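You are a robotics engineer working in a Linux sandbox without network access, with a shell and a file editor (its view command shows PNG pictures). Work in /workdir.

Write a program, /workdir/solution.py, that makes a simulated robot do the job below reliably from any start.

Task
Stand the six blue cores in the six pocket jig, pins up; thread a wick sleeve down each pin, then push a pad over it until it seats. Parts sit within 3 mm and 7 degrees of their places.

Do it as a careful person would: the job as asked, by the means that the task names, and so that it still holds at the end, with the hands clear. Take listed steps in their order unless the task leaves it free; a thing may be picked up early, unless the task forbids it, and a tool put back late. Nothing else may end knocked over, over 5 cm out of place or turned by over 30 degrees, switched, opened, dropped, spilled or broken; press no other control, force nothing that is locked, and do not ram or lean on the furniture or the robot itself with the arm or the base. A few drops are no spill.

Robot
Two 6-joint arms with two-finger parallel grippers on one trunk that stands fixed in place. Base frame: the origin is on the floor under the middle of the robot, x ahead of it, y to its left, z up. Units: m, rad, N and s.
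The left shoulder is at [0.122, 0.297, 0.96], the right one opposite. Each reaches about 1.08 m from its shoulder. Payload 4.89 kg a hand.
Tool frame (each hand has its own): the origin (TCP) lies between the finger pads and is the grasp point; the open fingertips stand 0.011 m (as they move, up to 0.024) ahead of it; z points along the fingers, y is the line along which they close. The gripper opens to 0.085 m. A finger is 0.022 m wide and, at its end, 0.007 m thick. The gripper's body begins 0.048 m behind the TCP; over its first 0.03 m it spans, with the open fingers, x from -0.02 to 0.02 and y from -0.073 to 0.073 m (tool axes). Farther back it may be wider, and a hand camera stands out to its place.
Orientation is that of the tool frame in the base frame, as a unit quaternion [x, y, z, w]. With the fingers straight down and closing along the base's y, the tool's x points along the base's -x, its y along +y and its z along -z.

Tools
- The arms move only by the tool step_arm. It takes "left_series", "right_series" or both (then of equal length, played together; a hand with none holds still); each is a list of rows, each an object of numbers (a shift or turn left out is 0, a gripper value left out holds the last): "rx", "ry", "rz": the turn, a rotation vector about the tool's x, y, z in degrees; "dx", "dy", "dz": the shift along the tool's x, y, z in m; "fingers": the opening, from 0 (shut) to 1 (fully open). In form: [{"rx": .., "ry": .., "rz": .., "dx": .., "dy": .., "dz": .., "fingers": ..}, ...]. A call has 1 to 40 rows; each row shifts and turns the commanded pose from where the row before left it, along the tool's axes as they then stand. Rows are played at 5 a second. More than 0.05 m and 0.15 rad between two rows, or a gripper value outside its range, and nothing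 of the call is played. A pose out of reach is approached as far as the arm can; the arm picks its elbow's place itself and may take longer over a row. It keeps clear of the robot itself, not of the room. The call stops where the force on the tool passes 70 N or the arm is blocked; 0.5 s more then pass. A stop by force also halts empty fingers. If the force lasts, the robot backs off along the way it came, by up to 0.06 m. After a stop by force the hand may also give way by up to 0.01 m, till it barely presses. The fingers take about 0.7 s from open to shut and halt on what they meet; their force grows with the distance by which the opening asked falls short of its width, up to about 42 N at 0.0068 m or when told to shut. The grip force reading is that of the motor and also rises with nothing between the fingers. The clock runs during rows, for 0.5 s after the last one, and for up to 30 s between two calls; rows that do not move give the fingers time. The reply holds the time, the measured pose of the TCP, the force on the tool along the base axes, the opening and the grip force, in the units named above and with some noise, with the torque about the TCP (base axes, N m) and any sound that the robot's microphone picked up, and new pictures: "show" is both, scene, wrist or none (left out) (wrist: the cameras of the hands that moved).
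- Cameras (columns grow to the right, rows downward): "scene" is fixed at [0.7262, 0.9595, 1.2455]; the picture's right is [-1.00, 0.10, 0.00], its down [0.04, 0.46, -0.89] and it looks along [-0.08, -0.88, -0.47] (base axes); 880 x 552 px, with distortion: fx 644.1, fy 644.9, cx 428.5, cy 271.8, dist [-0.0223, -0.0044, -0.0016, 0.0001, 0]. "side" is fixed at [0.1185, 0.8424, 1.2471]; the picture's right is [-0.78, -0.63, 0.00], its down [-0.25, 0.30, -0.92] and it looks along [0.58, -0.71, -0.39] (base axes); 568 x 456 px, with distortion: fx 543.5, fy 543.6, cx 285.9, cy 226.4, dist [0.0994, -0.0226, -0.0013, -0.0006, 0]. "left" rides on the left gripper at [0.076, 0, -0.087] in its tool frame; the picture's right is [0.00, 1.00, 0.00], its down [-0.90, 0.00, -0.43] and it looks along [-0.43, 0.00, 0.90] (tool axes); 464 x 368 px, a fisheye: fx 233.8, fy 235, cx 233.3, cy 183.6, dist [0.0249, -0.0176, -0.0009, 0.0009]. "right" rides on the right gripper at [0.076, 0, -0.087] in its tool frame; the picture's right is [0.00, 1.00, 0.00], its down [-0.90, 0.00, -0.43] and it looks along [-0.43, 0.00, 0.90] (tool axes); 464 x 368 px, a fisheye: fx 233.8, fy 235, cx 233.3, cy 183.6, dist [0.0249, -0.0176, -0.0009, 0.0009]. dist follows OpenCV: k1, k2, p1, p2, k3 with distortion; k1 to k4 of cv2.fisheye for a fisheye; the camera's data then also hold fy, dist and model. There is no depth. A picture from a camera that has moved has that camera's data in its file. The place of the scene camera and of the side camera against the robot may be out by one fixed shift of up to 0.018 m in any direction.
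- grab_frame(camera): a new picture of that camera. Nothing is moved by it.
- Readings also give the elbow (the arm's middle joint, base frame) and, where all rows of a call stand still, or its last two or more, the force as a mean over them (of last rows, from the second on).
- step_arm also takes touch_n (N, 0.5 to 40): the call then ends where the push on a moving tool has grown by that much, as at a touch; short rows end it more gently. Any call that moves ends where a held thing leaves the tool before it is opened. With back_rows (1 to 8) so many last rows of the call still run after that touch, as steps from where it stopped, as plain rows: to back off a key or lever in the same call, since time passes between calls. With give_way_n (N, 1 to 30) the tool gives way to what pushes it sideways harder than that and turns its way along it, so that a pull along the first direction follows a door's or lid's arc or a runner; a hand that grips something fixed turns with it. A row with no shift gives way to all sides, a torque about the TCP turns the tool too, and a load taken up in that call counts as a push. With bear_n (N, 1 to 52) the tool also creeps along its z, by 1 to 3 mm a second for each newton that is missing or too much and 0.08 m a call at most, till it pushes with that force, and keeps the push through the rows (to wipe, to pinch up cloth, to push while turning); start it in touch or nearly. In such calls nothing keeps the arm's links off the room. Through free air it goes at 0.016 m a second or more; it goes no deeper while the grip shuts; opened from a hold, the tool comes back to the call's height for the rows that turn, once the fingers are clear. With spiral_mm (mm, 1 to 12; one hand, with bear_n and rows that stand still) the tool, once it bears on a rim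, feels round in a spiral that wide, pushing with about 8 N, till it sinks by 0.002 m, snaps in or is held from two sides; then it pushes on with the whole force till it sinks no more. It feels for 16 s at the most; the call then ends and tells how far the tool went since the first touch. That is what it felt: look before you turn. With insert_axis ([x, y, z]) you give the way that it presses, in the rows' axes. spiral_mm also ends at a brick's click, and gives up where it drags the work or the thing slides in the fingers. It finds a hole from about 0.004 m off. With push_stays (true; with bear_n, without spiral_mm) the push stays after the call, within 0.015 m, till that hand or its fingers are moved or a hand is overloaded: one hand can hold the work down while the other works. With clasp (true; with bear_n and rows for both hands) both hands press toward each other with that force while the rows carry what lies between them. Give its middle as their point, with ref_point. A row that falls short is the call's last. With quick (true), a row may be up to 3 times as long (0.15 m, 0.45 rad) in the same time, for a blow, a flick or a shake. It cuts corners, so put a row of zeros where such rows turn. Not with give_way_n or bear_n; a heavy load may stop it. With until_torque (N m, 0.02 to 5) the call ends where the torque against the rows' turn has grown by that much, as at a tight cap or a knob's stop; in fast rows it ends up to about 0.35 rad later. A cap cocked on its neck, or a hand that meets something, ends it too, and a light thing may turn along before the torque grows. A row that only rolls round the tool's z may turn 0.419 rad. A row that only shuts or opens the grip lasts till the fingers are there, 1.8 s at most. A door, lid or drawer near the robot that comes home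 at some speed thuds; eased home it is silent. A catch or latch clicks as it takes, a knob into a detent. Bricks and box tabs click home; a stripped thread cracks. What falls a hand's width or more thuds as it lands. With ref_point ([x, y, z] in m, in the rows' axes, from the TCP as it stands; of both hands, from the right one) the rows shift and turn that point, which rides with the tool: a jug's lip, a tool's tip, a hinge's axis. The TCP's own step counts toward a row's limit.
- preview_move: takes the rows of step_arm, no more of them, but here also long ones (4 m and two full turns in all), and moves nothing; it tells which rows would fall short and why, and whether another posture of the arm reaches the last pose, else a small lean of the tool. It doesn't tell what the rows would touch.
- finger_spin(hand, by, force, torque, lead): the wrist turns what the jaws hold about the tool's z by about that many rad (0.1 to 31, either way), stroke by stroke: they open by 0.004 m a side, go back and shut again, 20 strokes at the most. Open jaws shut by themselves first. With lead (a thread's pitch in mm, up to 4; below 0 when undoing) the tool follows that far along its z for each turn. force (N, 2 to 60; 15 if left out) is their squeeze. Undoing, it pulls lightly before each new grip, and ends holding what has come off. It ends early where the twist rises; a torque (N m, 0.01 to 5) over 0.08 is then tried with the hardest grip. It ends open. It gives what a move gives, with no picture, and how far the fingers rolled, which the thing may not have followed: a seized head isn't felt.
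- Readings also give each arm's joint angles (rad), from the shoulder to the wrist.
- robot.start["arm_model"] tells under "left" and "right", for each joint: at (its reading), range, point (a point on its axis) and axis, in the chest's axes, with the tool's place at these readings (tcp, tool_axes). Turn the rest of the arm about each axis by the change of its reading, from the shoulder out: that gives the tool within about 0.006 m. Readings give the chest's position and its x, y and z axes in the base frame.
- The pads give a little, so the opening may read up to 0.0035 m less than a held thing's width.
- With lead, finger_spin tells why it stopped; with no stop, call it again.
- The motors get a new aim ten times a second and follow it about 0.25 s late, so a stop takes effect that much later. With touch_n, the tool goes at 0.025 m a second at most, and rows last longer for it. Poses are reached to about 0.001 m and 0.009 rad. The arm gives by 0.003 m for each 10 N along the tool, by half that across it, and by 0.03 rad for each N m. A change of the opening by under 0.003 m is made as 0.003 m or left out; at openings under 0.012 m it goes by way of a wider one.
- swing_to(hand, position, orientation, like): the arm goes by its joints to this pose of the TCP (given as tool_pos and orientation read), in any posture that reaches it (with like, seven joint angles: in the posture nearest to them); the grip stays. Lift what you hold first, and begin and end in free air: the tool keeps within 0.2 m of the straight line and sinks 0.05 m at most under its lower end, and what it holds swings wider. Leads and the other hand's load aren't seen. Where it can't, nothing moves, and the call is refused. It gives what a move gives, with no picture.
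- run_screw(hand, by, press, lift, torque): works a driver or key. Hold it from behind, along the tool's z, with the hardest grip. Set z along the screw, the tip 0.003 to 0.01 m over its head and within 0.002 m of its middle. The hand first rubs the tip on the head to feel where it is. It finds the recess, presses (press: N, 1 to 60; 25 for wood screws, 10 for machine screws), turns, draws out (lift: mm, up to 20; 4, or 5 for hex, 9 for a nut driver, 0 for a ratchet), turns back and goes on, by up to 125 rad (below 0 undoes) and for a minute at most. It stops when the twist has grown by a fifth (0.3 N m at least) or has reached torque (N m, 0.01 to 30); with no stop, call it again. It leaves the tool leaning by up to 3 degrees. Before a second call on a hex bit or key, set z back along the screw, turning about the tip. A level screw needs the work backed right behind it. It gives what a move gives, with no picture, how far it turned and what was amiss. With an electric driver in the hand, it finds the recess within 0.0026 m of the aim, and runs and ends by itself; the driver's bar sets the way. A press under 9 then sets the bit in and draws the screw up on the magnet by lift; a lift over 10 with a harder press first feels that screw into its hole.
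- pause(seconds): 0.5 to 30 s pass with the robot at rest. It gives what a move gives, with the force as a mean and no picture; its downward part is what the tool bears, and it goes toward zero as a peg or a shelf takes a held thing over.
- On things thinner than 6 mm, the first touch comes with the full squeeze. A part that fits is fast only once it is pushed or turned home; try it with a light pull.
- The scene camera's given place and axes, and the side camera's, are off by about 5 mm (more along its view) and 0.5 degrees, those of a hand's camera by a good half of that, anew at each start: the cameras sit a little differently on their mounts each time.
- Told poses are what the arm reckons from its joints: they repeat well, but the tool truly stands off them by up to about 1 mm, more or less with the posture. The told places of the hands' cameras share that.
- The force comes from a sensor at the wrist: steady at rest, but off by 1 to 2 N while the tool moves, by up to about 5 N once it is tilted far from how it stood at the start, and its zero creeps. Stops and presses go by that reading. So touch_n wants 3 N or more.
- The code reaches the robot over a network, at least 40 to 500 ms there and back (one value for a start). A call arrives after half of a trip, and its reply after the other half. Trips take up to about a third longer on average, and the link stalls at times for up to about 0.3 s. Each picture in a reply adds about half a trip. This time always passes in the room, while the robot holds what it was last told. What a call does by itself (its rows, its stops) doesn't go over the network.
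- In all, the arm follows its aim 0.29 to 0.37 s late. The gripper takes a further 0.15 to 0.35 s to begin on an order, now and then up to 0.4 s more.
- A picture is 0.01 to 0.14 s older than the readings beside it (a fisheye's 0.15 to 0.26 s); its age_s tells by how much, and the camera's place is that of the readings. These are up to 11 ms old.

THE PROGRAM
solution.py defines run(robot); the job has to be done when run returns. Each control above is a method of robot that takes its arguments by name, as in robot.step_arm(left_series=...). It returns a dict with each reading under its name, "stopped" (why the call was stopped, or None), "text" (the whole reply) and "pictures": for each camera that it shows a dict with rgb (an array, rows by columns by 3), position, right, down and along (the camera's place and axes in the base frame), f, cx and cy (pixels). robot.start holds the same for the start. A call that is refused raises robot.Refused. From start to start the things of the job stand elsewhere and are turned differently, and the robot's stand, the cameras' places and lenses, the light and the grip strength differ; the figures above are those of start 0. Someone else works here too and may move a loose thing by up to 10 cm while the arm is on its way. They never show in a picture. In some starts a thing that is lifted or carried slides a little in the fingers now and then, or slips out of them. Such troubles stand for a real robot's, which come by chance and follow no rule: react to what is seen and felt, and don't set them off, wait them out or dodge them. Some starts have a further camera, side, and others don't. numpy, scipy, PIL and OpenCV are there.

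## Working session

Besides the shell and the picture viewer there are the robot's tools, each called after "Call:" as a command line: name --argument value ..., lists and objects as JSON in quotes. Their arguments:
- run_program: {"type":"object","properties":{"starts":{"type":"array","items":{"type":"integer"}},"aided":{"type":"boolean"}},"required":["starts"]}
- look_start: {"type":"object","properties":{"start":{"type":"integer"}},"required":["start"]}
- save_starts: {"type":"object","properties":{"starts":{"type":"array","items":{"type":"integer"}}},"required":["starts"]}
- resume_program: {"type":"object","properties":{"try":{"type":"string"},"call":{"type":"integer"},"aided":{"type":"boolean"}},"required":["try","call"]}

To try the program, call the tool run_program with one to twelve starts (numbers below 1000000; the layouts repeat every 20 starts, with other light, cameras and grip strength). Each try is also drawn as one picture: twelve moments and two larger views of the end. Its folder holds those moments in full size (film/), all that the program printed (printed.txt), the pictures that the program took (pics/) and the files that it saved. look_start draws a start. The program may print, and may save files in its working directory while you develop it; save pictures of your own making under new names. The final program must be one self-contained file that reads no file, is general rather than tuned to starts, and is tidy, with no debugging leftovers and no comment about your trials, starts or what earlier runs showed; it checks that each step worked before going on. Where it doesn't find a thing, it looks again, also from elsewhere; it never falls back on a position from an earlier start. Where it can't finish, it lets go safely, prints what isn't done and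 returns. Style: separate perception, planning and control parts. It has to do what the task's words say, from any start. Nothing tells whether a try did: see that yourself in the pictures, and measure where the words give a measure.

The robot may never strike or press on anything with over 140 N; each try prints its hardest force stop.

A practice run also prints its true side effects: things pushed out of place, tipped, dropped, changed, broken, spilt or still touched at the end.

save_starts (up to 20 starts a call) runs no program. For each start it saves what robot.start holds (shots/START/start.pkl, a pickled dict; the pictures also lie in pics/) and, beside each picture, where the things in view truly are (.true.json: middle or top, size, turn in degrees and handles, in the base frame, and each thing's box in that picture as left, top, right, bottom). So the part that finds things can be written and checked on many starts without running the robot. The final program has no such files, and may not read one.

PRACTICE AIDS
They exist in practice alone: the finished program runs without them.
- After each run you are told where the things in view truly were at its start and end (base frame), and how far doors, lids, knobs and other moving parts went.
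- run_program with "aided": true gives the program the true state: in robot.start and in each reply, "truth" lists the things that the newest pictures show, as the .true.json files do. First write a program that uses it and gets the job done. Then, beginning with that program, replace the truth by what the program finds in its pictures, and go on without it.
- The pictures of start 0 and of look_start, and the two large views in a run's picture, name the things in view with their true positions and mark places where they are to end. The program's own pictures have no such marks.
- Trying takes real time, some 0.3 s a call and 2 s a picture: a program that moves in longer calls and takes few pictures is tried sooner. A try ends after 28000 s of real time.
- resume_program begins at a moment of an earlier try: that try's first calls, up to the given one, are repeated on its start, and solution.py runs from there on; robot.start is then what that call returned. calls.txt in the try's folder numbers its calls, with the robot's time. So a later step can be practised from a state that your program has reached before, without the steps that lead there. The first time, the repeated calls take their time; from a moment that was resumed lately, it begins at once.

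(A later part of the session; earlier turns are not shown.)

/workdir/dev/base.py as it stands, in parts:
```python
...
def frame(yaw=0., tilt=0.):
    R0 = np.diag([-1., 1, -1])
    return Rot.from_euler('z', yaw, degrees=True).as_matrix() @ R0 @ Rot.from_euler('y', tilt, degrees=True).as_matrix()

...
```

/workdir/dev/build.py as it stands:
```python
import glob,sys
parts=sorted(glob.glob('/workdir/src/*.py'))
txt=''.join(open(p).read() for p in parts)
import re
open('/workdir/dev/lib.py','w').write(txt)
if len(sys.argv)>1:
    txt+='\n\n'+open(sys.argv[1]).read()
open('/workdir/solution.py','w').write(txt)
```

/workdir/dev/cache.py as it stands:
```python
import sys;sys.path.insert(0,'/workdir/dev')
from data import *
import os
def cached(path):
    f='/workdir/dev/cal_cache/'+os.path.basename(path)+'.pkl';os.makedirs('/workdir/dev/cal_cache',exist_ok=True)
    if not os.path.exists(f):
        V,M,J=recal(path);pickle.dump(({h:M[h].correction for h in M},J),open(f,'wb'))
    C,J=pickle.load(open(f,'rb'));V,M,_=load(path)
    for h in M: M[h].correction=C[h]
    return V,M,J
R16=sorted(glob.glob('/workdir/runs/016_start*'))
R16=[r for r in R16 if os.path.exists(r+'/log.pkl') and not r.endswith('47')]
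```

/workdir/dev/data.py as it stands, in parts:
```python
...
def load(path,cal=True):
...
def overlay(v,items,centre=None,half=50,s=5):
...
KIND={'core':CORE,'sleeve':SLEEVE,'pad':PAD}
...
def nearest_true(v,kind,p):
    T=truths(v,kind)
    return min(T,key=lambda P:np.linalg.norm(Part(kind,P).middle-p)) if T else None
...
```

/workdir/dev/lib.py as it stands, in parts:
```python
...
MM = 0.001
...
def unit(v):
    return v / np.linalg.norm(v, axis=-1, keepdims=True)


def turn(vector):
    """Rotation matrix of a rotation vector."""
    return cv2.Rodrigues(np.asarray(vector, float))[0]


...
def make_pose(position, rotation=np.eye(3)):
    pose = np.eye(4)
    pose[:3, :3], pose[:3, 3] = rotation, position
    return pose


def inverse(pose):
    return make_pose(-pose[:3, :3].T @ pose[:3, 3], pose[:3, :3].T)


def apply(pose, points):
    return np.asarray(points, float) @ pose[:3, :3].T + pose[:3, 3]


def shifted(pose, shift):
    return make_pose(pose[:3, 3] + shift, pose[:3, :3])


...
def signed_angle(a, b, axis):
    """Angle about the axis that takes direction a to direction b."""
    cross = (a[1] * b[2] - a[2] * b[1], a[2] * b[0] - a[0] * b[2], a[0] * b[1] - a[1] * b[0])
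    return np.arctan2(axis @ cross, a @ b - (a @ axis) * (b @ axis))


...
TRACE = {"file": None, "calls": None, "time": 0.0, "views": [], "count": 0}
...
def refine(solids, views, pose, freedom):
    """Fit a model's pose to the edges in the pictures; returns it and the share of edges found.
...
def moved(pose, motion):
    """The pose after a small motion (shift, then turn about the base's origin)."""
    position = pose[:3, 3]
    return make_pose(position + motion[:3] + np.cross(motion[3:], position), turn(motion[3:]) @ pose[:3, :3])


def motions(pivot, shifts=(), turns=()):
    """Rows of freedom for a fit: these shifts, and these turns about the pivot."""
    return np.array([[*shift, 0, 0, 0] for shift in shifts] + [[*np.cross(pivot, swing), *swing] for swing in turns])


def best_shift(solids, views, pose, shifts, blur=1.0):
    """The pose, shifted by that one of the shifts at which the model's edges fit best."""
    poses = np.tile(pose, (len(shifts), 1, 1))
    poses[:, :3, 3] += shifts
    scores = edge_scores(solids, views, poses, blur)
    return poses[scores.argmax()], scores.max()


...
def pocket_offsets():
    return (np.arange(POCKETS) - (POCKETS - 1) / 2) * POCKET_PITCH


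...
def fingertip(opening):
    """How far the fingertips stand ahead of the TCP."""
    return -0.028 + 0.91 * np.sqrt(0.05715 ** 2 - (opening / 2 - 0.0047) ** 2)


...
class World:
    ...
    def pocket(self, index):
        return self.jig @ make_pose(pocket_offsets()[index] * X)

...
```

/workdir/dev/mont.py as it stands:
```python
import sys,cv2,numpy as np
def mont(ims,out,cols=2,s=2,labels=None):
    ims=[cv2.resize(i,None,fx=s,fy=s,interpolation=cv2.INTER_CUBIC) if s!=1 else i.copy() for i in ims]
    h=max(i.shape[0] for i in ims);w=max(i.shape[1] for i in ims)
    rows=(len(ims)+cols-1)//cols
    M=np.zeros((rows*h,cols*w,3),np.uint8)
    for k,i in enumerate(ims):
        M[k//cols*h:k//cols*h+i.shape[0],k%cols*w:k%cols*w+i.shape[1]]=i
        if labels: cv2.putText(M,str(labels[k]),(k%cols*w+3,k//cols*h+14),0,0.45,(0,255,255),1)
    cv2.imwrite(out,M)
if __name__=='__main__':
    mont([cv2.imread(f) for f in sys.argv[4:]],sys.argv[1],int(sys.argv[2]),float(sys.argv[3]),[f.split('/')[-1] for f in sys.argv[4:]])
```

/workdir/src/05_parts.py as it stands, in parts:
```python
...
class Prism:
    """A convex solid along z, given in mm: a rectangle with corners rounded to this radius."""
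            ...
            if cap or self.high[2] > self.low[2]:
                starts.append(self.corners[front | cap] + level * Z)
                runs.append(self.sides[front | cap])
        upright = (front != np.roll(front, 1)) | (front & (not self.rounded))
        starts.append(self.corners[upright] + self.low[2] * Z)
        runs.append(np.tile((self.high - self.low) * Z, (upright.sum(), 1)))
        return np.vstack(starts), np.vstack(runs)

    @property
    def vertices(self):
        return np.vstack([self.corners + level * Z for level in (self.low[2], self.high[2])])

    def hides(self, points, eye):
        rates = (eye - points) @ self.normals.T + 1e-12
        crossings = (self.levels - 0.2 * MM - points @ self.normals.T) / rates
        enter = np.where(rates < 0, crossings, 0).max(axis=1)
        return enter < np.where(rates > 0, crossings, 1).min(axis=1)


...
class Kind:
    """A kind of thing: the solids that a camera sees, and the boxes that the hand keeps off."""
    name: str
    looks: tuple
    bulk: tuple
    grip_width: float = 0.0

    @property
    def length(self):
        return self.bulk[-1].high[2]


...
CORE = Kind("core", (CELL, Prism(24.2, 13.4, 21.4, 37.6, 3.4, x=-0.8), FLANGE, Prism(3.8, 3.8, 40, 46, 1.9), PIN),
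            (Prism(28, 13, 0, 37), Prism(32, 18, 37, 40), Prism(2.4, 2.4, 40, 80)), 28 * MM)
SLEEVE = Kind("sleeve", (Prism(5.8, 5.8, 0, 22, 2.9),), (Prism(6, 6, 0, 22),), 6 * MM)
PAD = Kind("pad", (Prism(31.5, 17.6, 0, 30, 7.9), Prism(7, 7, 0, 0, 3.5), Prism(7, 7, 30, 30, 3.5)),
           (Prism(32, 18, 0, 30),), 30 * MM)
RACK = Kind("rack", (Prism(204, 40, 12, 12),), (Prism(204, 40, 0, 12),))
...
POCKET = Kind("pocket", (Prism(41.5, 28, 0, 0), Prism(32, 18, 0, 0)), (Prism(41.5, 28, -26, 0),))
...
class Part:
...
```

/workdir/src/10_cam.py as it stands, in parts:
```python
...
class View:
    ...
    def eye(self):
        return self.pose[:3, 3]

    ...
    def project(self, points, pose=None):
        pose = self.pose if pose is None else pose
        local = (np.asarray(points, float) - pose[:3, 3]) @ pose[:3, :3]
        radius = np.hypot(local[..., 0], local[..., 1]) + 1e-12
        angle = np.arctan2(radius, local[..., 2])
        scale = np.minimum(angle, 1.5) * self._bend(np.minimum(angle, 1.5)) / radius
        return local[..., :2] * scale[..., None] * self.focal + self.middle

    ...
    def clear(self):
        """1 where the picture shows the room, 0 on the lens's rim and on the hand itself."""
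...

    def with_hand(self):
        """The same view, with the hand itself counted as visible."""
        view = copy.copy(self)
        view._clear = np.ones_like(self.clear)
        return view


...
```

```bash
cd /workdir; python3 - <<'E'
s=open('/workdir/src/05_parts.py').read()
s=s.replace('''    @property
    def vertices''','''    def shifted(self, shift):
        other = copy.copy(self)
        other.low, other.high = self.low + shift, self.high + shift
        other.corners, other.levels = self.corners + shift * (X + Y), self.levels + self.normals @ shift
        return other

    @property
    def vertices''')
s=s.replace('''    grip_width: float = 0.0
''','''    grip_width: float = 0.0
    seat: float = 0.0      # height of its foot over the pocket's rim when it is in place
''')
s=s.replace("Prism(2.4, 2.4, 40, 80)), 28 * MM)","Prism(2.4, 2.4, 40, 80)), 28 * MM, -20 * MM)")
s=s.replace('SLEEVE = Kind("sleeve", (Prism(5.8, 5.8, 0, 22, 2.9),), (Prism(6, 6, 0, 22),), 6 * MM)','SLEEVE = Kind("sleeve", (Prism(5.8, 5.8, 0, 22, 2.9), Prism(3.4, 3.4, 22, 22, 1.7)), (Prism(6, 6, 0, 22),), 6 * MM, 26 * MM)')
s=s.replace("(Prism(32, 18, 0, 30),), 30 * MM)","(Prism(32, 18, 0, 30),), 29.5 * MM, 20 * MM)\nLAYERS = (CORE, SLEEVE, PAD)")
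open('/workdir/src/05_parts.py','w').write(s)
s=open('/workdir/src/10_cam.py').read()
s=s.replace('''    def with_hand(self):''','''    def behind(self, load):
        """The same view, less what a part in the hand hides."""
        view = copy.copy(self)
        view._clear = self.clear.copy()
        for solid in load.kind.bulk:
            rim = self.project(apply(self.tool @ load.pose, solid.vertices))
            cv2.fillConvexPoly(view._clear, cv2.convexHull(np.rint(rim).astype(np.int32)), 0)
        view._clear = cv2.erode(view._clear, np.ones((3, 3), np.uint8))
        return view

    def with_hand(self):''')
open('/workdir/src/10_cam.py','w').write(s)
E
cat > src/16_measure.py <<'E'


def stack_looks(layers):
    """What shows of a pocket with that many parts in place, in the pocket's frame."""
    if layers == 0:
        return POCKET.looks
    shown = [(POCKET.looks[:1], 0.0), (CORE.looks[1:], CORE.seat), (SLEEVE.looks[:1], SLEEVE.seat), (PAD.looks[:1], PAD.seat)]
    return [solid.shifted(height * Z) for solids, height in shown[:layers + 1] for solid in solids]


def locate_jig(view, jig, layers):
    """The jig's pose as this very picture has it, given how many parts each pocket holds."""
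    solids = [solid.shifted(offset * X) for offset, count in zip(pocket_offsets(), layers)
              if count is not None for solid in stack_looks(count)]
    return refine(solids, [view], jig, motions(0, 0.8 * MM * np.eye(3)))


def locate_pin(view, pocket, layers):
    """The pocket's frame, moved onto the pin of the core that stands in it."""
    return refine(stack_looks(layers)[1:], [view], pocket, motions(pocket[:3, 3], 0.6 * MM * np.eye(3)[:2], [0.02 * Z]))


def measure_held(view, load):
    """The pose of a part in the fingers, where it may have slid or swung, and the share of its edges found."""
    kind, tool = load.kind, view.tool
    along, closing, start = tool[:3, 2], tool[:3, 1], tool @ load.pose
    pivot = apply(tool, (fingertip(view.opening) - 8 * MM) * Z)
    steady = motions(pivot, 0.6 * MM * tool[:3, :3].T, [0.02 * closing])
    fits = [refine(kind.looks, [view], start, steady)]
    slides = np.outer(np.arange(-10, 14, 0.7) * MM, along)
    trials = [best_shift(kind.looks, [view], moved(start, motions(pivot, turns=[swing * closing])[0]), slides)
              for swing in np.radians(np.arange(-24, 25, 4))]
    for pose, _ in sorted(trials, key=second, reverse=True)[:3]:
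        pose, support = refine(kind.looks, [view], pose, motions(pivot, (2 * MM * along, 0.4 * MM * tool[:3, 0], 0.6 * MM * closing), [0.04 * closing]))
        fits.append((pose, support - SLIDE_DOUBT))
    pose, support = max(fits, key=second)
    TRACE["held"] = [round(f[1], 2) for f in fits]
    return inverse(tool) @ pose, support


SLIDE_DOUBT = 0.05
E
python3 dev/build.py
cat > dev/t_held.py <<'E'
from cache import *
from mont import mont
what=sys.argv[1];ims=[];lab=[]
for r in R16:
    V,M,J=cached(r);D={}
    for k,v in enumerate(V):
        if not(v.tag.startswith(what) and v.tag.endswith('above')): continue
        kind=KIND[what];l=V[k-1]
        if not l.tag.endswith('lifted'): continue
        P0=nearest_true(l,kind,l.tool[:3,3]);P=nearest_true(v,kind,v.tool[:3,3])
        if P is None or P0 is None or np.linalg.norm(P[:3,3]-v.tool[:3,3])>0.06: continue
        h0=inverse(l.tool)@P0;h=inverse(v.tool)@P
        if kind is not CORE:
            if h0[2,2]>0: h0=h0@make_pose(Z*kind.length,turn(Y*np.pi))
            if h[2,2]>0: h=h@make_pose(Z*kind.length,turn(Y*np.pi))
        if kind is SLEEVE:
            z=h0[:3,2]=h[:3,2];
            h0[:3,:3]=h[:3,:3]=np.column_stack([unit(np.cross(Y,z)),np.cross(z,unit(np.cross(Y,z))),z])
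        g=h0.copy();g[:3,3]+=np.random.default_rng(k).normal(0,0.0004,3)*[1,0.5,1]
        f,s=measure_held(v,Part(kind,g))
        e=v.tool[:3,:3]@(f-h)[:3,3]*1000;a=np.degrees(signed_angle(h[:3,2],f[:3,2],Y))
        high=(v.eye-v.tool[:3,3])[0]>-0.08
        bad=abs(e[0])>1.3 or abs(e[2])>2
        print(r[-2:],v.tag,'high' if high else 'low ','slid',((h-h0)[:3,3]*1000).round(1),'err',e.round(1),round(a,1),TRACE['held'],'BAD'*int(bad))
        if bad: ims.append(overlay(v,[(kind.looks,v.tool@f),(kind.looks,v.tool@h)],Part(kind,v.tool@h).middle,50,3.6));lab.append(r[-2:]+v.tag)
if ims: mont(ims[:10],'/tmp/m_%s.png'%what,5,1,lab)
E
cd dev; python3 t_held.py core; python3 t_held.py pad
```

```text
21 core 5 above low  slid [ 0.7  0.3 -0.6] err [ 0.7 -0.1 -0.4] 0.1 [np.float64(0.43), np.float64(0.37), np.float64(0.37), np.float64(0.37)] 
21 core 4 above high slid [-0.7  0.8 -0.5] err [11.   1.4 -3.5] 11.8 [np.float64(0.43), np.float64(0.39), np.float64(0.31), np.float64(0.44)] BAD
21 core 3 above low  slid [0.5 0.1 0.5] err [ 0.7  0.6 -0.1] -0.3 [np.float64(0.44), np.float64(0.44), np.float64(0.41), np.float64(0.37)] 
21 core 2 above low  slid [ 1.9 -1.5 -0.2] err [4.1 0.5 0.3] -4.5 [np.float64(0.28), np.float64(0.34), np.float64(0.33), np.float64(0.32)] BAD
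21 core 1 above high slid [-0.8  1.2 -0.1] err [ 5.1  1.1 -0.4] 5.7 [np.float64(0.42), np.float64(0.38), np.float64(0.43), np.float64(0.38)] BAD
21 core 0 above low  slid [ 1.4 -0.2 -0.4] err [1.6 0.2 0.3] 0.2 [np.float64(0.48), np.float64(0.42), np.float64(0.42), np.float64(0.43)] BAD
22 core 5 above low  slid [ 1.3 -0.5  0. ] err [4.6 0.4 0.1] -5.0 [np.float64(0.31), np.float64(0.37), np.float64(0.35), np.float64(0.37)] BAD
22 core 4 above high slid [-1.6 -0.5 -0.4] err [ 7.1 -0.3 -2. ] 6.1 [np.float64(0.41), np.float64(0.42), np.float64(0.36), np.float64(0.34)] BAD
22 core 3 above low  slid [ 1.  -1.1  2.4] err [ 3.3  1.  -0. ] -2.5 [np.float64(0.3), np.float64(0.37), np.float64(0.37), np.float64(0.36)] BAD
22 core 2 above low  slid [ 1.1 -0.4  1.7] err [ 1.8 -0.3 -0.4] -0.5 [np.float64(0.29), np.float64(0.36), np.float64(0.32), np.float64(0.35)] BAD
22 core 1 above high slid [-5.1  1.2  0.9] err [15.1  1.1 -0.1] 17.5 [np.float64(0.36), np.float64(0.39), np.float64(0.38), np.float64(0.42)] BAD
22 core 0 above low  slid [ 0.7 -0.8 -1.1] err [ 1.4  0.8 -0.7] -0.0 [np.float64(0.45), np.float64(0.42), np.float64(0.38), np.float64(0.38)] BAD
25 core 5 above low  slid [2.6 0.9 2.4] err [ 6.2 -1.5  1. ] -8.4 [np.float64(0.25), np.float64(0.34), np.float64(0.3), np.float64(0.34)] BAD
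25 core 4 above high slid [-2.  -1.3 -0.2] err [ 4.6 -1.1  0.6] 6.0 [np.float64(0.38), np.float64(0.47), np.float64(0.35), np.float64(0.38)] BAD
25 core 3 above low  slid [0.9 0.  1. ] err [0.2 0.2 1.3] -0.2 [np.float64(0.44), np.float64(0.42), np.float64(0.39), np.float64(0.42)] 
25 core 2 above low  slid [-0.1  0.6  0.3] err [-0.2 -0.3  0.9] -0.4 [np.float64(0.48), np.float64(0.41), np.float64(0.4), np.float64(0.39)] 
25 core 1 above high slid [-2.  -3.1 -0.9] err [ 7.6 -2.8  2.5] 10.3 [np.float64(0.31), np.float64(0.36), np.float64(0.34), np.float64(0.37)] BAD
25 core 0 above low  slid [ 0.7 -0.1  0.3] err [ 1.  -0.1  0.8] -0.1 [np.float64(0.45), np.float64(0.43), np.float64(0.4), np.float64(0.36)] 
28 core 5 above low  slid [ 0.8 -0.  -0.3] err [4.  0.2 0.1] -4.7 [np.float64(0.33), np.float64(0.35), np.float64(0.37), np.float64(0.36)] BAD
28 core 4 above high slid [-1.4  0.8 -0.3] err [ 0.8 -0.2  0.4] -0.1 [np.float64(0.43), np.float64(0.42), np.float64(0.32), np.float64(0.34)] 
28 core 3 above low  slid [ 0.9 -0.9 -0.1] err [ 1.1  1.2 -0.4] 0.5 [np.float64(0.45), np.float64(0.4), np.float64(0.39), np.float64(0.38)] 
28 core 2 above low  slid [ 0.3  1.3 -0.5] err [ 0.2 -1.6 -0.8] 0.4 [np.float64(0.35), np.float64(0.31), np.float64(0.31), np.float64(0.29)] 
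28 core 1 above high slid [-0.5 -0.4 -1. ] err [ 0.9 -0.9  0.4] 0.4 [np.float64(0.5), np.float64(0.45), np.float64(0.37), np.float64(0.33)] 
30 core 5 above low  slid [ 1.7 -0.  -1.1] err [ 1.7  0.4 -0.1] 0.1 [np.float64(0.44), np.float64(0.43), np.float64(0.42), np.float64(0.39)] BAD
30 core 4 above high slid [-2.7  0.7 -0.5] err [1.5 0.7 1. ] -0.5 [np.float64(0.4), np.float64(0.34), np.float64(0.36), np.float64(0.35)] BAD
30 core 3 above low  slid [ 1.3  0.  -1.3] err [ 2.1  0.4 -0.1] -0.5 [np.float64(0.46), np.float64(0.41), np.float64(0.43), np.float64(0.43)] BAD
30 core 2 above low  slid [ 3.3 -0.3  0.1] err [ 6.2 -0.   2. ] -8.0 [np.float64(0.36), np.float64(0.4), np.float64(0.39), np.float64(0.38)] BAD
30 core 1 above high slid [-0.5  1.2  2.1] err [ 5.4  1.1 -0.8] 5.1 [np.float64(0.36), np.float64(0.37), np.float64(0.47), np.float64(0.32)] BAD
31 core 5 above low  slid [ 1.2 -0.  -1.7] err [2.2 0.  0.7] -1.0 [np.float64(0.41), np.float64(0.4), np.float64(0.37), np.float64(0.35)] BAD
31 core 4 above high slid [-0.7  0.4 -0.8] err [ 1.3  0.5 -0.4] -0.7 [np.float64(0.47), np.float64(0.45), np.float64(0.42), np.float64(0.34)] 
31 core 3 above low  slid [1.3 0.1 0.1] err [ 1.   0.1 -0.1] 0.8 [np.float64(0.37), np.float64(0.33), np.float64(0.31), np.float64(0.32)] 
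31 core 2 above low  slid [ 0.9  1.5 -1. ] err [ 1.1 -0.8  0.4] -0.6 [np.float64(0.4), np.float64(0.36), np.float64(0.37), np.float64(0.34)] 
31 core 1 above high slid [-2.3  0.4 -0.5] err [6.5 0.5 0.6] 6.1 [np.float64(0.4), np.float64(0.35), np.float64(0.44), np.float64(0.38)] BAD
31 core 0 above low  slid [ 2.1 -0.6  0.6] err [ 2.9 -0.1  0.5] 0.3 [np.float64(0.38), np.float64(0.38), np.float64(0.38), np.float64(0.38)] BAD
34 core 5 above low  slid [ 1.6  0.8 -0.3] err [ 1.2 -0.7  0.7] -0.0 [np.float64(0.42), np.float64(0.39), np.float64(0.37), np.float64(0.34)] 
34 core 3 above low  slid [ 3.7 -0.6 -0.8] err [3.4 0.1 2.9] -3.0 [np.float64(0.34), np.float64(0.33), np.float64(0.31), np.float64(0.32)] BAD
34 core 2 above low  slid [ 2.1  0.4 -0.7] err [ 2.3 -0.5  1.1] 0.1 [np.float64(0.44), np.float64(0.39), np.float64(0.37), np.float64(0.36)] BAD
34 core 1 above high slid [-1.4  0.2 -0.3] err [ 4.1 -0.3  0.2] 4.4 [np.float64(0.44), np.float64(0.38), np.float64(0.44), np.float64(0.34)] BAD
34 core 0 above low  slid [ 2.5  0.8 -0.3] err [ 1.2 -1.7  1.4] -1.4 [np.float64(0.36), np.float64(0.34), np.float64(0.31), np.float64(0.28)] 
37 core 5 above low  slid [ 1.  -0.4 -1.2] err [4.9 0.2 0.7] -6.8 [np.float64(0.45), np.float64(0.43), np.float64(0.45), np.float64(0.41)] BAD
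37 core 4 above high slid [-1.4 -1.1 -1.3] err [ 9.9 -0.8 -1.5] 11.2 [np.float64(0.43), np.float64(0.36), np.float64(0.47), np.float64(0.37)] BAD
37 core 3 above low  slid [ 1.   0.8 -0.7] err [ 1.8 -0.  -0.2] -0.1 [np.float64(0.47), np.float64(0.43), np.float64(0.45), np.float64(0.42)] BAD
37 core 2 above low  slid [ 1.3  1.3 -1. ] err [ 1.2 -0.5  0. ] -0.9 [np.float64(0.46), np.float64(0.4), np.float64(0.39), np.float64(0.34)] 
37 core 1 above high slid [-1.8  0.7 -0.7] err [0.9 0.3 1.3] -0.2 [np.float64(0.46), np.float64(0.44), np.float64(0.39), np.float64(0.39)] 
39 core 5 above low  slid [0.1 1.6 0.6] err [-0.5 -1.  -0.1] -0.0 [np.float64(0.39), np.float64(0.34), np.float64(0.34), np.float64(0.33)] 
39 core 4 above high slid [ 0.  -1.4 -0.7] err [ 0.3 -1.2 -1.2] -1.0 [np.float64(0.42), np.float64(0.39), np.float64(0.36), np.float64(0.38)] 
39 core 3 above low  slid [ 0.7 -0.1  0.3] err [ 3.  -0.1  1.2] -4.8 [np.float64(0.4), np.float64(0.4), np.float64(0.35), np.float64(0.38)] BAD
39 core 2 above low  slid [-0.5 -0.9  1. ] err [-1.2  0.8 -0.4] -0.1 [np.float64(0.46), np.float64(0.42), np.float64(0.38), np.float64(0.4)] 
39 core 1 above high slid [ 0.2 -0.7 -0.7] err [ 0.4 -0.4 -0. ] 0.1 [np.float64(0.4), np.float64(0.37), np.float64(0.33), np.float64(0.36)] 
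39 core 0 above low  slid [0.7 0.3 0.5] err [ 0.8 -0.5  0.3] -0.1 [np.float64(0.4), np.float64(0.36), np.float64(0.39), np.float64(0.35)] 
21 pad 5 above low  slid [-1.6 -0.4  0.3] err [-5.3  0.3  1.1] 2.9 [np.float64(0.44), np.float64(0.43), np.float64(0.42), np.float64(0.62)] BAD
21 pad 4 above high slid [-0.5  1.5  0.6] err [-0.2  1.3  0.7] 0.6 [np.float64(0.38), np.float64(0.34), np.float64(0.33), np.float64(0.29)] 
22 pad 5 above low  slid [0.8 0.3 0.2] err [ 4.3  0.3 -1.2] -4.4 [np.float64(0.51), np.float64(0.49), np.float64(0.52), np.float64(0.51)] BAD
22 pad 4 above high slid [-1.   0.7  0.4] err [1.  1.  1.5] -0.3 [np.float64(0.44), np.float64(0.32), np.float64(0.39), np.float64(0.44)] 
22 pad 3 above low  slid [0.9 0.6 0.1] err [ 0.7 -0.6  0.6] 0.9 [np.float64(0.63), np.float64(0.54), np.float64(0.56), np.float64(0.56)] 
22 pad 2 above high slid [ 0.4 -0.  -0.3] err [ 0.2 -1.8 -1. ] 3.4 [np.float64(0.39), np.float64(0.52), np.float64(0.49), np.float64(0.45)] 
25 pad 5 above low  slid [-0.5  1.2  0.5] err [-1.  -1.1 -1.2] 4.5 [np.float64(0.52), np.float64(0.54), np.float64(0.52), np.float64(0.54)] 
25 pad 4 above high slid [ 0.2 -1.8  0.6] err [ 4.8 -1.4 -1.1] 13.8 [np.float64(0.22), np.float64(0.34), np.float64(0.31), np.float64(0.3)] BAD
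25 pad 3 above low  slid [-1.1  0.5  3.7] err [-1.5 -0.5 -1.6] 3.9 [np.float64(0.46), np.float64(0.5), np.float64(0.47), np.float64(0.41)] BAD
25 pad 2 above low  slid [ 0.4  1.4 -0.3] err [-3.4 -1.6  1.5] 4.2 [np.float64(0.5), np.float64(0.49), np.float64(0.62), np.float64(0.47)] BAD
28 pad 5 above low  slid [ 1.3 -0.1  0.5] err [-0.1  0.3  0.2] -0.2 [np.float64(0.75), np.float64(0.49), np.float64(0.72), np.float64(0.5)] 
28 pad 4 above high slid [-0.8 -0.5  0. ] err [ 0.3 -0.4  0.2] 1.8 [np.float64(0.43), np.float64(0.37), np.float64(0.38), np.float64(0.3)] 
28 pad 3 above low  slid [1.  0.7 0.8] err [-0.5 -0.8  1.1] -0.1 [np.float64(0.68), np.float64(0.53), np.float64(0.53), np.float64(0.54)] 
28 pad 2 above low  slid [-0.5  0.4  0.3] err [-1.3 -0.8  0.4] -0.3 [np.float64(0.69), np.float64(0.64), np.float64(0.47), np.float64(0.46)] BAD
30 pad 5 above low  slid [1.4 0.8 0.5] err [ 0.4 -0.6  0.6] -0.9 [np.float64(0.7), np.float64(0.66), np.float64(0.6), np.float64(0.67)] 
30 pad 4 above high slid [-2.5 -0.5 -0.8] err [ 1.3 -0.8  0.6] 0.4 [np.float64(0.53), np.float64(0.47), np.float64(0.49), np.float64(0.4)] 
30 pad 3 above low  slid [ 1.2 -0.2 -0.5] err [2.1 0.1 1.2] -5.8 [np.float64(0.5), np.float64(0.55), np.float64(0.55), np.float64(0.56)] BAD
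31 pad 5 above low  slid [ 2.4  0.6 -0.4] err [ 6.1 -0.5 -0.2] -5.7 [np.float64(0.57), np.float64(0.54), np.float64(0.51), np.float64(0.58)] BAD
31 pad 4 above high slid [-1.7 -0.2 -0.7] err [ 1.2 -0.4  1.3] 0.1 [np.float64(0.48), np.float64(0.46), np.float64(0.36), np.float64(0.39)] 
31 pad 3 above low  slid [ 1.6 -0.  -0.4] err [ 0.5 -0.  -0.7] -0.0 [np.float64(0.49), np.float64(0.47), np.float64(0.42), np.float64(0.43)] 
34 pad 5 above low  slid [ 2.3 -0.1  0.3] err [4.2 0.3 1.8] -10.3 [np.float64(0.39), np.float64(0.55), np.float64(0.49), np.float64(0.45)] BAD
34 pad 3 above low  slid [-0.9 -0.6  0.7] err [-1.2  0.6  0.3] 0.7 [np.float64(0.67), np.float64(0.57), np.float64(0.57), np.float64(0.65)] 
34 pad 2 above low  slid [-0.3  0.1  0.5] err [-1.2 -0.2  0.6] 0.7 [np.float64(0.66), np.float64(0.63), np.float64(0.42), np.float64(0.42)] 
37 pad 5 above low  slid [0.3 1.4 1.2] err [-1.2 -1.2  1. ] 1.1 [np.float64(0.67), np.float64(0.55), np.float64(0.51), np.float64(0.66)] 
37 pad 4 above high slid [-0.1 -0.4 -0.7] err [ 0.4 -0.  -0.5] 1.4 [np.float64(0.39), np.float64(0.37), np.float64(0.35), np.float64(0.26)] 
37 pad 3 above low  slid [-0.6  0.8  0.1] err [ 2.5 -0.9 -0.5] -4.5 [np.float64(0.56), np.float64(0.59), np.float64(0.61), np.float64(0.56)] BAD
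39 pad 5 above low  slid [0.9 1.2 0.7] err [-0.3 -1.   1.6] 1.1 [np.float64(0.6), np.float64(0.57), np.float64(0.55), np.float64(0.57)] 
39 pad 4 above high slid [-1.3 -0.1  0.1] err [ 0.5 -0.2  0.7] 2.3 [np.float64(0.37), np.float64(0.37), np.float64(0.34), np.float64(0.35)] 
39 pad 3 above low  slid [-0.   0.6  0.4] err [-0.8 -0.7  0.6] 0.6 [np.float64(0.72), np.float64(0.56), np.float64(0.53), np.float64(0.7)] 
```

```bash
cd /workdir; sed -i 's/\[round(f\[1\], 2) for f in fits\]/np.array([f[1] for f in fits])/' src/16_measure.py; python3 dev/build.py
cat > dev/t_held.py <<'E'
from cache import *
from mont import mont
what=sys.argv[1];ims=[];lab=[];E=[]
for r in R16:
    V,M,J=cached(r);D={}
    for k,v in enumerate(V):
        if not(v.tag.startswith(what) and v.tag.endswith('above')): continue
        kind=KIND[what];l=V[k-1]
        if not l.tag.endswith('lifted'): continue
        P0=nearest_true(l,kind,l.tool[:3,3]);P=nearest_true(v,kind,v.tool[:3,3])
        if P is None or P0 is None or np.linalg.norm(P[:3,3]-v.tool[:3,3])>0.06: continue
        h0=inverse(l.tool)@P0
        if kind is not CORE and h0[2,2]>0: h0=h0@make_pose(Z*kind.length,turn(Y*np.pi))
        m=Part(kind,h0).middle*[1,0,1];z=unit(h0[:3,2]*[1,0,1]);x=Y*(np.sign(h0[1,0]) or 1)
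        h0=make_pose(m-z*kind.length/2,np.column_stack([x,np.cross(z,x),z]))
        f,s=measure_held(v,Part(kind,h0))
        c=Part(kind,P).middle;e0=(Part(kind,v.tool@h0).middle-c)*1000;e=(Part(kind,v.tool@f).middle-c)*1000
        tl=lambda P:np.degrees(np.arcsin(P[0,2]))
        tt=np.degrees(np.arccos(abs(P[2,2])))
        high=(v.eye-v.tool[:3,3])[0]>-0.08
        bad=abs(e[0])>1.7 or abs(e[2])>2 or abs(abs(tl(v.tool@f))-tt)>2.5
        E.append([high,*e0,*e])
        if bad: print(r[-2:],v.tag,'high' if high else 'low ','prior',e0.round(1),'fit',e.round(1),'tilt prior %.1f fit %.1f true %.0f'%(tl(v.tool@h0),tl(v.tool@f),tt),TRACE['held'])
        if bad: ims.append(overlay(v,[(kind.looks,v.tool@f),(kind.looks,v.tool@h0)],c,50,3.6));lab.append(r[-2:]+v.tag)
E=np.array(E)
for h in(0,1): print(h,(E[:,0]==h).sum(),np.median(E[E[:,0]==h],0)[1:],E[E[:,0]==h].std(0)[1:])
if ims: mont(ims[:10],'/tmp/m_%s.png'%what,5,1,lab)
E
cd dev; python3 t_held.py core; python3 t_held.py pad; python3 -c "
import cv2,numpy as np
cv2.imwrite('/tmp/m.png',np.vstack([cv2.imread('/tmp/m_%s.png'%k) for k in('core','pad')]))"
```

```text
21 core 4 above high prior [0.7 1.3 0.2] fit [ 2.6  1.4 -3.4] tilt prior -0.1 fit -11.9 true 0 [0.41 0.42 0.4  0.38]
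21 core 2 above low  prior [0.7 0.1 1.3] fit [ 1.3 -0.6  0.2] tilt prior 0.1 fit -3.5 true 1 [0.31 0.39 0.38 0.36]
21 core 1 above high prior [0.1 1.7 0.6] fit [ 1.2  1.9 -1.5] tilt prior 0.3 fit -4.8 true 1 [0.41 0.38 0.44 0.38]
22 core 5 above low  prior [0.6 0.1 1. ] fit [ 1.2  0.2 -0.2] tilt prior -0.4 fit -3.6 true 0 [0.29 0.37 0.36 0.32]
22 core 4 above high prior [ 1.5 -0.3  0.8] fit [ 2.7 -0.2 -1.3] tilt prior 0.1 fit -6.0 true 0 [0.4  0.4  0.35 0.37]
22 core 1 above high prior [-1.4  0.4  4.7] fit [ 2.9  0.2 -0.7] tilt prior -0.6 fit -12.6 true 5 [0.34 0.37 0.42 0.22]
25 core 4 above high prior [ 0.9 -1.   1.3] fit [ 0.1 -1.1  1.4] tilt prior 0.0 fit -5.2 true 1 [0.4  0.45 0.35 0.39]
30 core 4 above high prior [1.6 1.  1.7] fit [1.7 0.7 1.5] tilt prior 0.2 fit 1.5 true 1 [0.4  0.35 0.33 0.36]
30 core 2 above low  prior [ 1.3 -0.2  2.6] fit [ 1.1 -0.4  1.6] tilt prior 0.0 fit -6.4 true 1 [0.36 0.41 0.38 0.37]
30 core 1 above high prior [-1.1  1.   1.8] fit [ 1.9  1.1 -1.9] tilt prior 0.0 fit -5.2 true 0 [0.36 0.37 0.48 0.32]
31 core 5 above low  prior [ 1.5 -0.5  0. ] fit [-1.4 -0.9  1.3] tilt prior 0.1 fit -7.1 true 1 [0.36 0.38 0.34 0.32]
31 core 1 above high prior [1.7 0.4 1.2] fit [ 2.5  0.6 -0.7] tilt prior -0.4 fit -6.2 true 0 [0.41 0.44 0.36 0.41]
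31 core 0 above low  prior [ 0.7 -0.5  2. ] fit [ 1.5 -0.4  0.8] tilt prior -0.3 fit -2.5 true 0 [0.39 0.4  0.39 0.41]
34 core 3 above low  prior [0.9 1.  2.4] fit [0.8 0.3 2.9] tilt prior -0.1 fit -0.2 true 3 [0.34 0.31 0.33 0.32]
34 core 2 above low  prior [2.  0.5 1. ] fit [ 1.9 -0.2  1.1] tilt prior -0.0 fit 0.1 true 0 [0.43 0.38 0.36 0.35]
37 core 4 above high prior [ 1.4 -1.   0.3] fit [ 1.9 -0.6 -1.3] tilt prior 0.2 fit -10.2 true 1 [0.41 0.36 0.45 0.36]
0 33 [ 0.72  0.05  0.68  0.9  -0.01 -0.01] [1.05 0.47 0.89 0.77 0.56 0.79]
1 17 [ 0.91 -0.32  0.82  1.23 -0.17 -0.64] [0.87 0.96 1.17 0.82 0.93 1.22]
21 pad 5 above low  prior [-1.4 -0.3 -0.9] fit [-3.7 -0.3  1. ] tilt prior -0.1 fit 2.4 true 0 [0.43 0.45 0.44 0.67]
22 pad 4 above high prior [ 0.4 -0.1  1. ] fit [ 3.9 -0.7 -1.5] tilt prior 0.0 fit -8.2 true 0 [0.44 0.41 0.35 0.45]
22 pad 2 above high prior [ 0.7  0.2 -0.5] fit [ 1.2 -1.7 -2. ] tilt prior -12.7 fit -12.7 true 90 [0.4  0.49 0.51 0.44]
25 pad 5 above low  prior [-0.8  0.2 -0. ] fit [-0.3  0.1 -1.2] tilt prior -0.2 fit 4.4 true 0 [0.53 0.54 0.53 0.51]
25 pad 4 above high prior [-1.6 -1.7  0.3] fit [ 1.1 -1.9 -0.4] tilt prior 0.3 fit -9.7 true 4 [0.17 0.33 0.28 0.27]
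25 pad 3 above low  prior [-3.6  0.4  1.8] fit [-0.9  0.4 -1.6] tilt prior 0.0 fit 4.9 true 1 [0.52 0.52 0.48 0.5 ]
25 pad 2 above low  prior [ 0.5 -0.3  0.1] fit [-1.6 -0.4  1.4] tilt prior 0.2 fit 4.2 true 0 [0.47 0.5  0.6  0.47]
30 pad 3 above low  prior [ 0.9 -0.3  0.5] fit [ 1.1 -0.3  1.1] tilt prior -0.1 fit -4.8 true 1 [0.45 0.57 0.49 0.58]
31 pad 5 above low  prior [ 2.  -0.8  1.4] fit [ 4.4 -0.9 -0.3] tilt prior 0.0 fit -4.5 true 0 [0.58 0.52 0.59 0.5 ]
34 pad 5 above low  prior [1.1 0.5 2. ] fit [2.4 0.6 1.8] tilt prior 1.0 fit -9.4 true 1 [0.47 0.58 0.53 0.5 ]
37 pad 3 above low  prior [-0.5  0.3 -0.3] fit [-1.8  0.3  0.4] tilt prior -0.2 fit 2.0 true 0 [0.47 0.59 0.56 0.6 ]
39 pad 4 above high prior [ 0.4 -1.   1.1] fit [ 3.3 -1.4 -0.5] tilt prior -0.4 fit -12.9 true 1 [0.36 0.38 0.33 0.34]
0 20 [ 0.04  0.03  0.67 -0.4   0.05  0.6 ] [1.15 0.4  0.76 1.61 0.41 0.85]
1 9 [ 0.35 -0.07  0.74  1.15 -1.41 -0.44] [1.02 1.05 0.59 1.39 1.02 1.  ]
```

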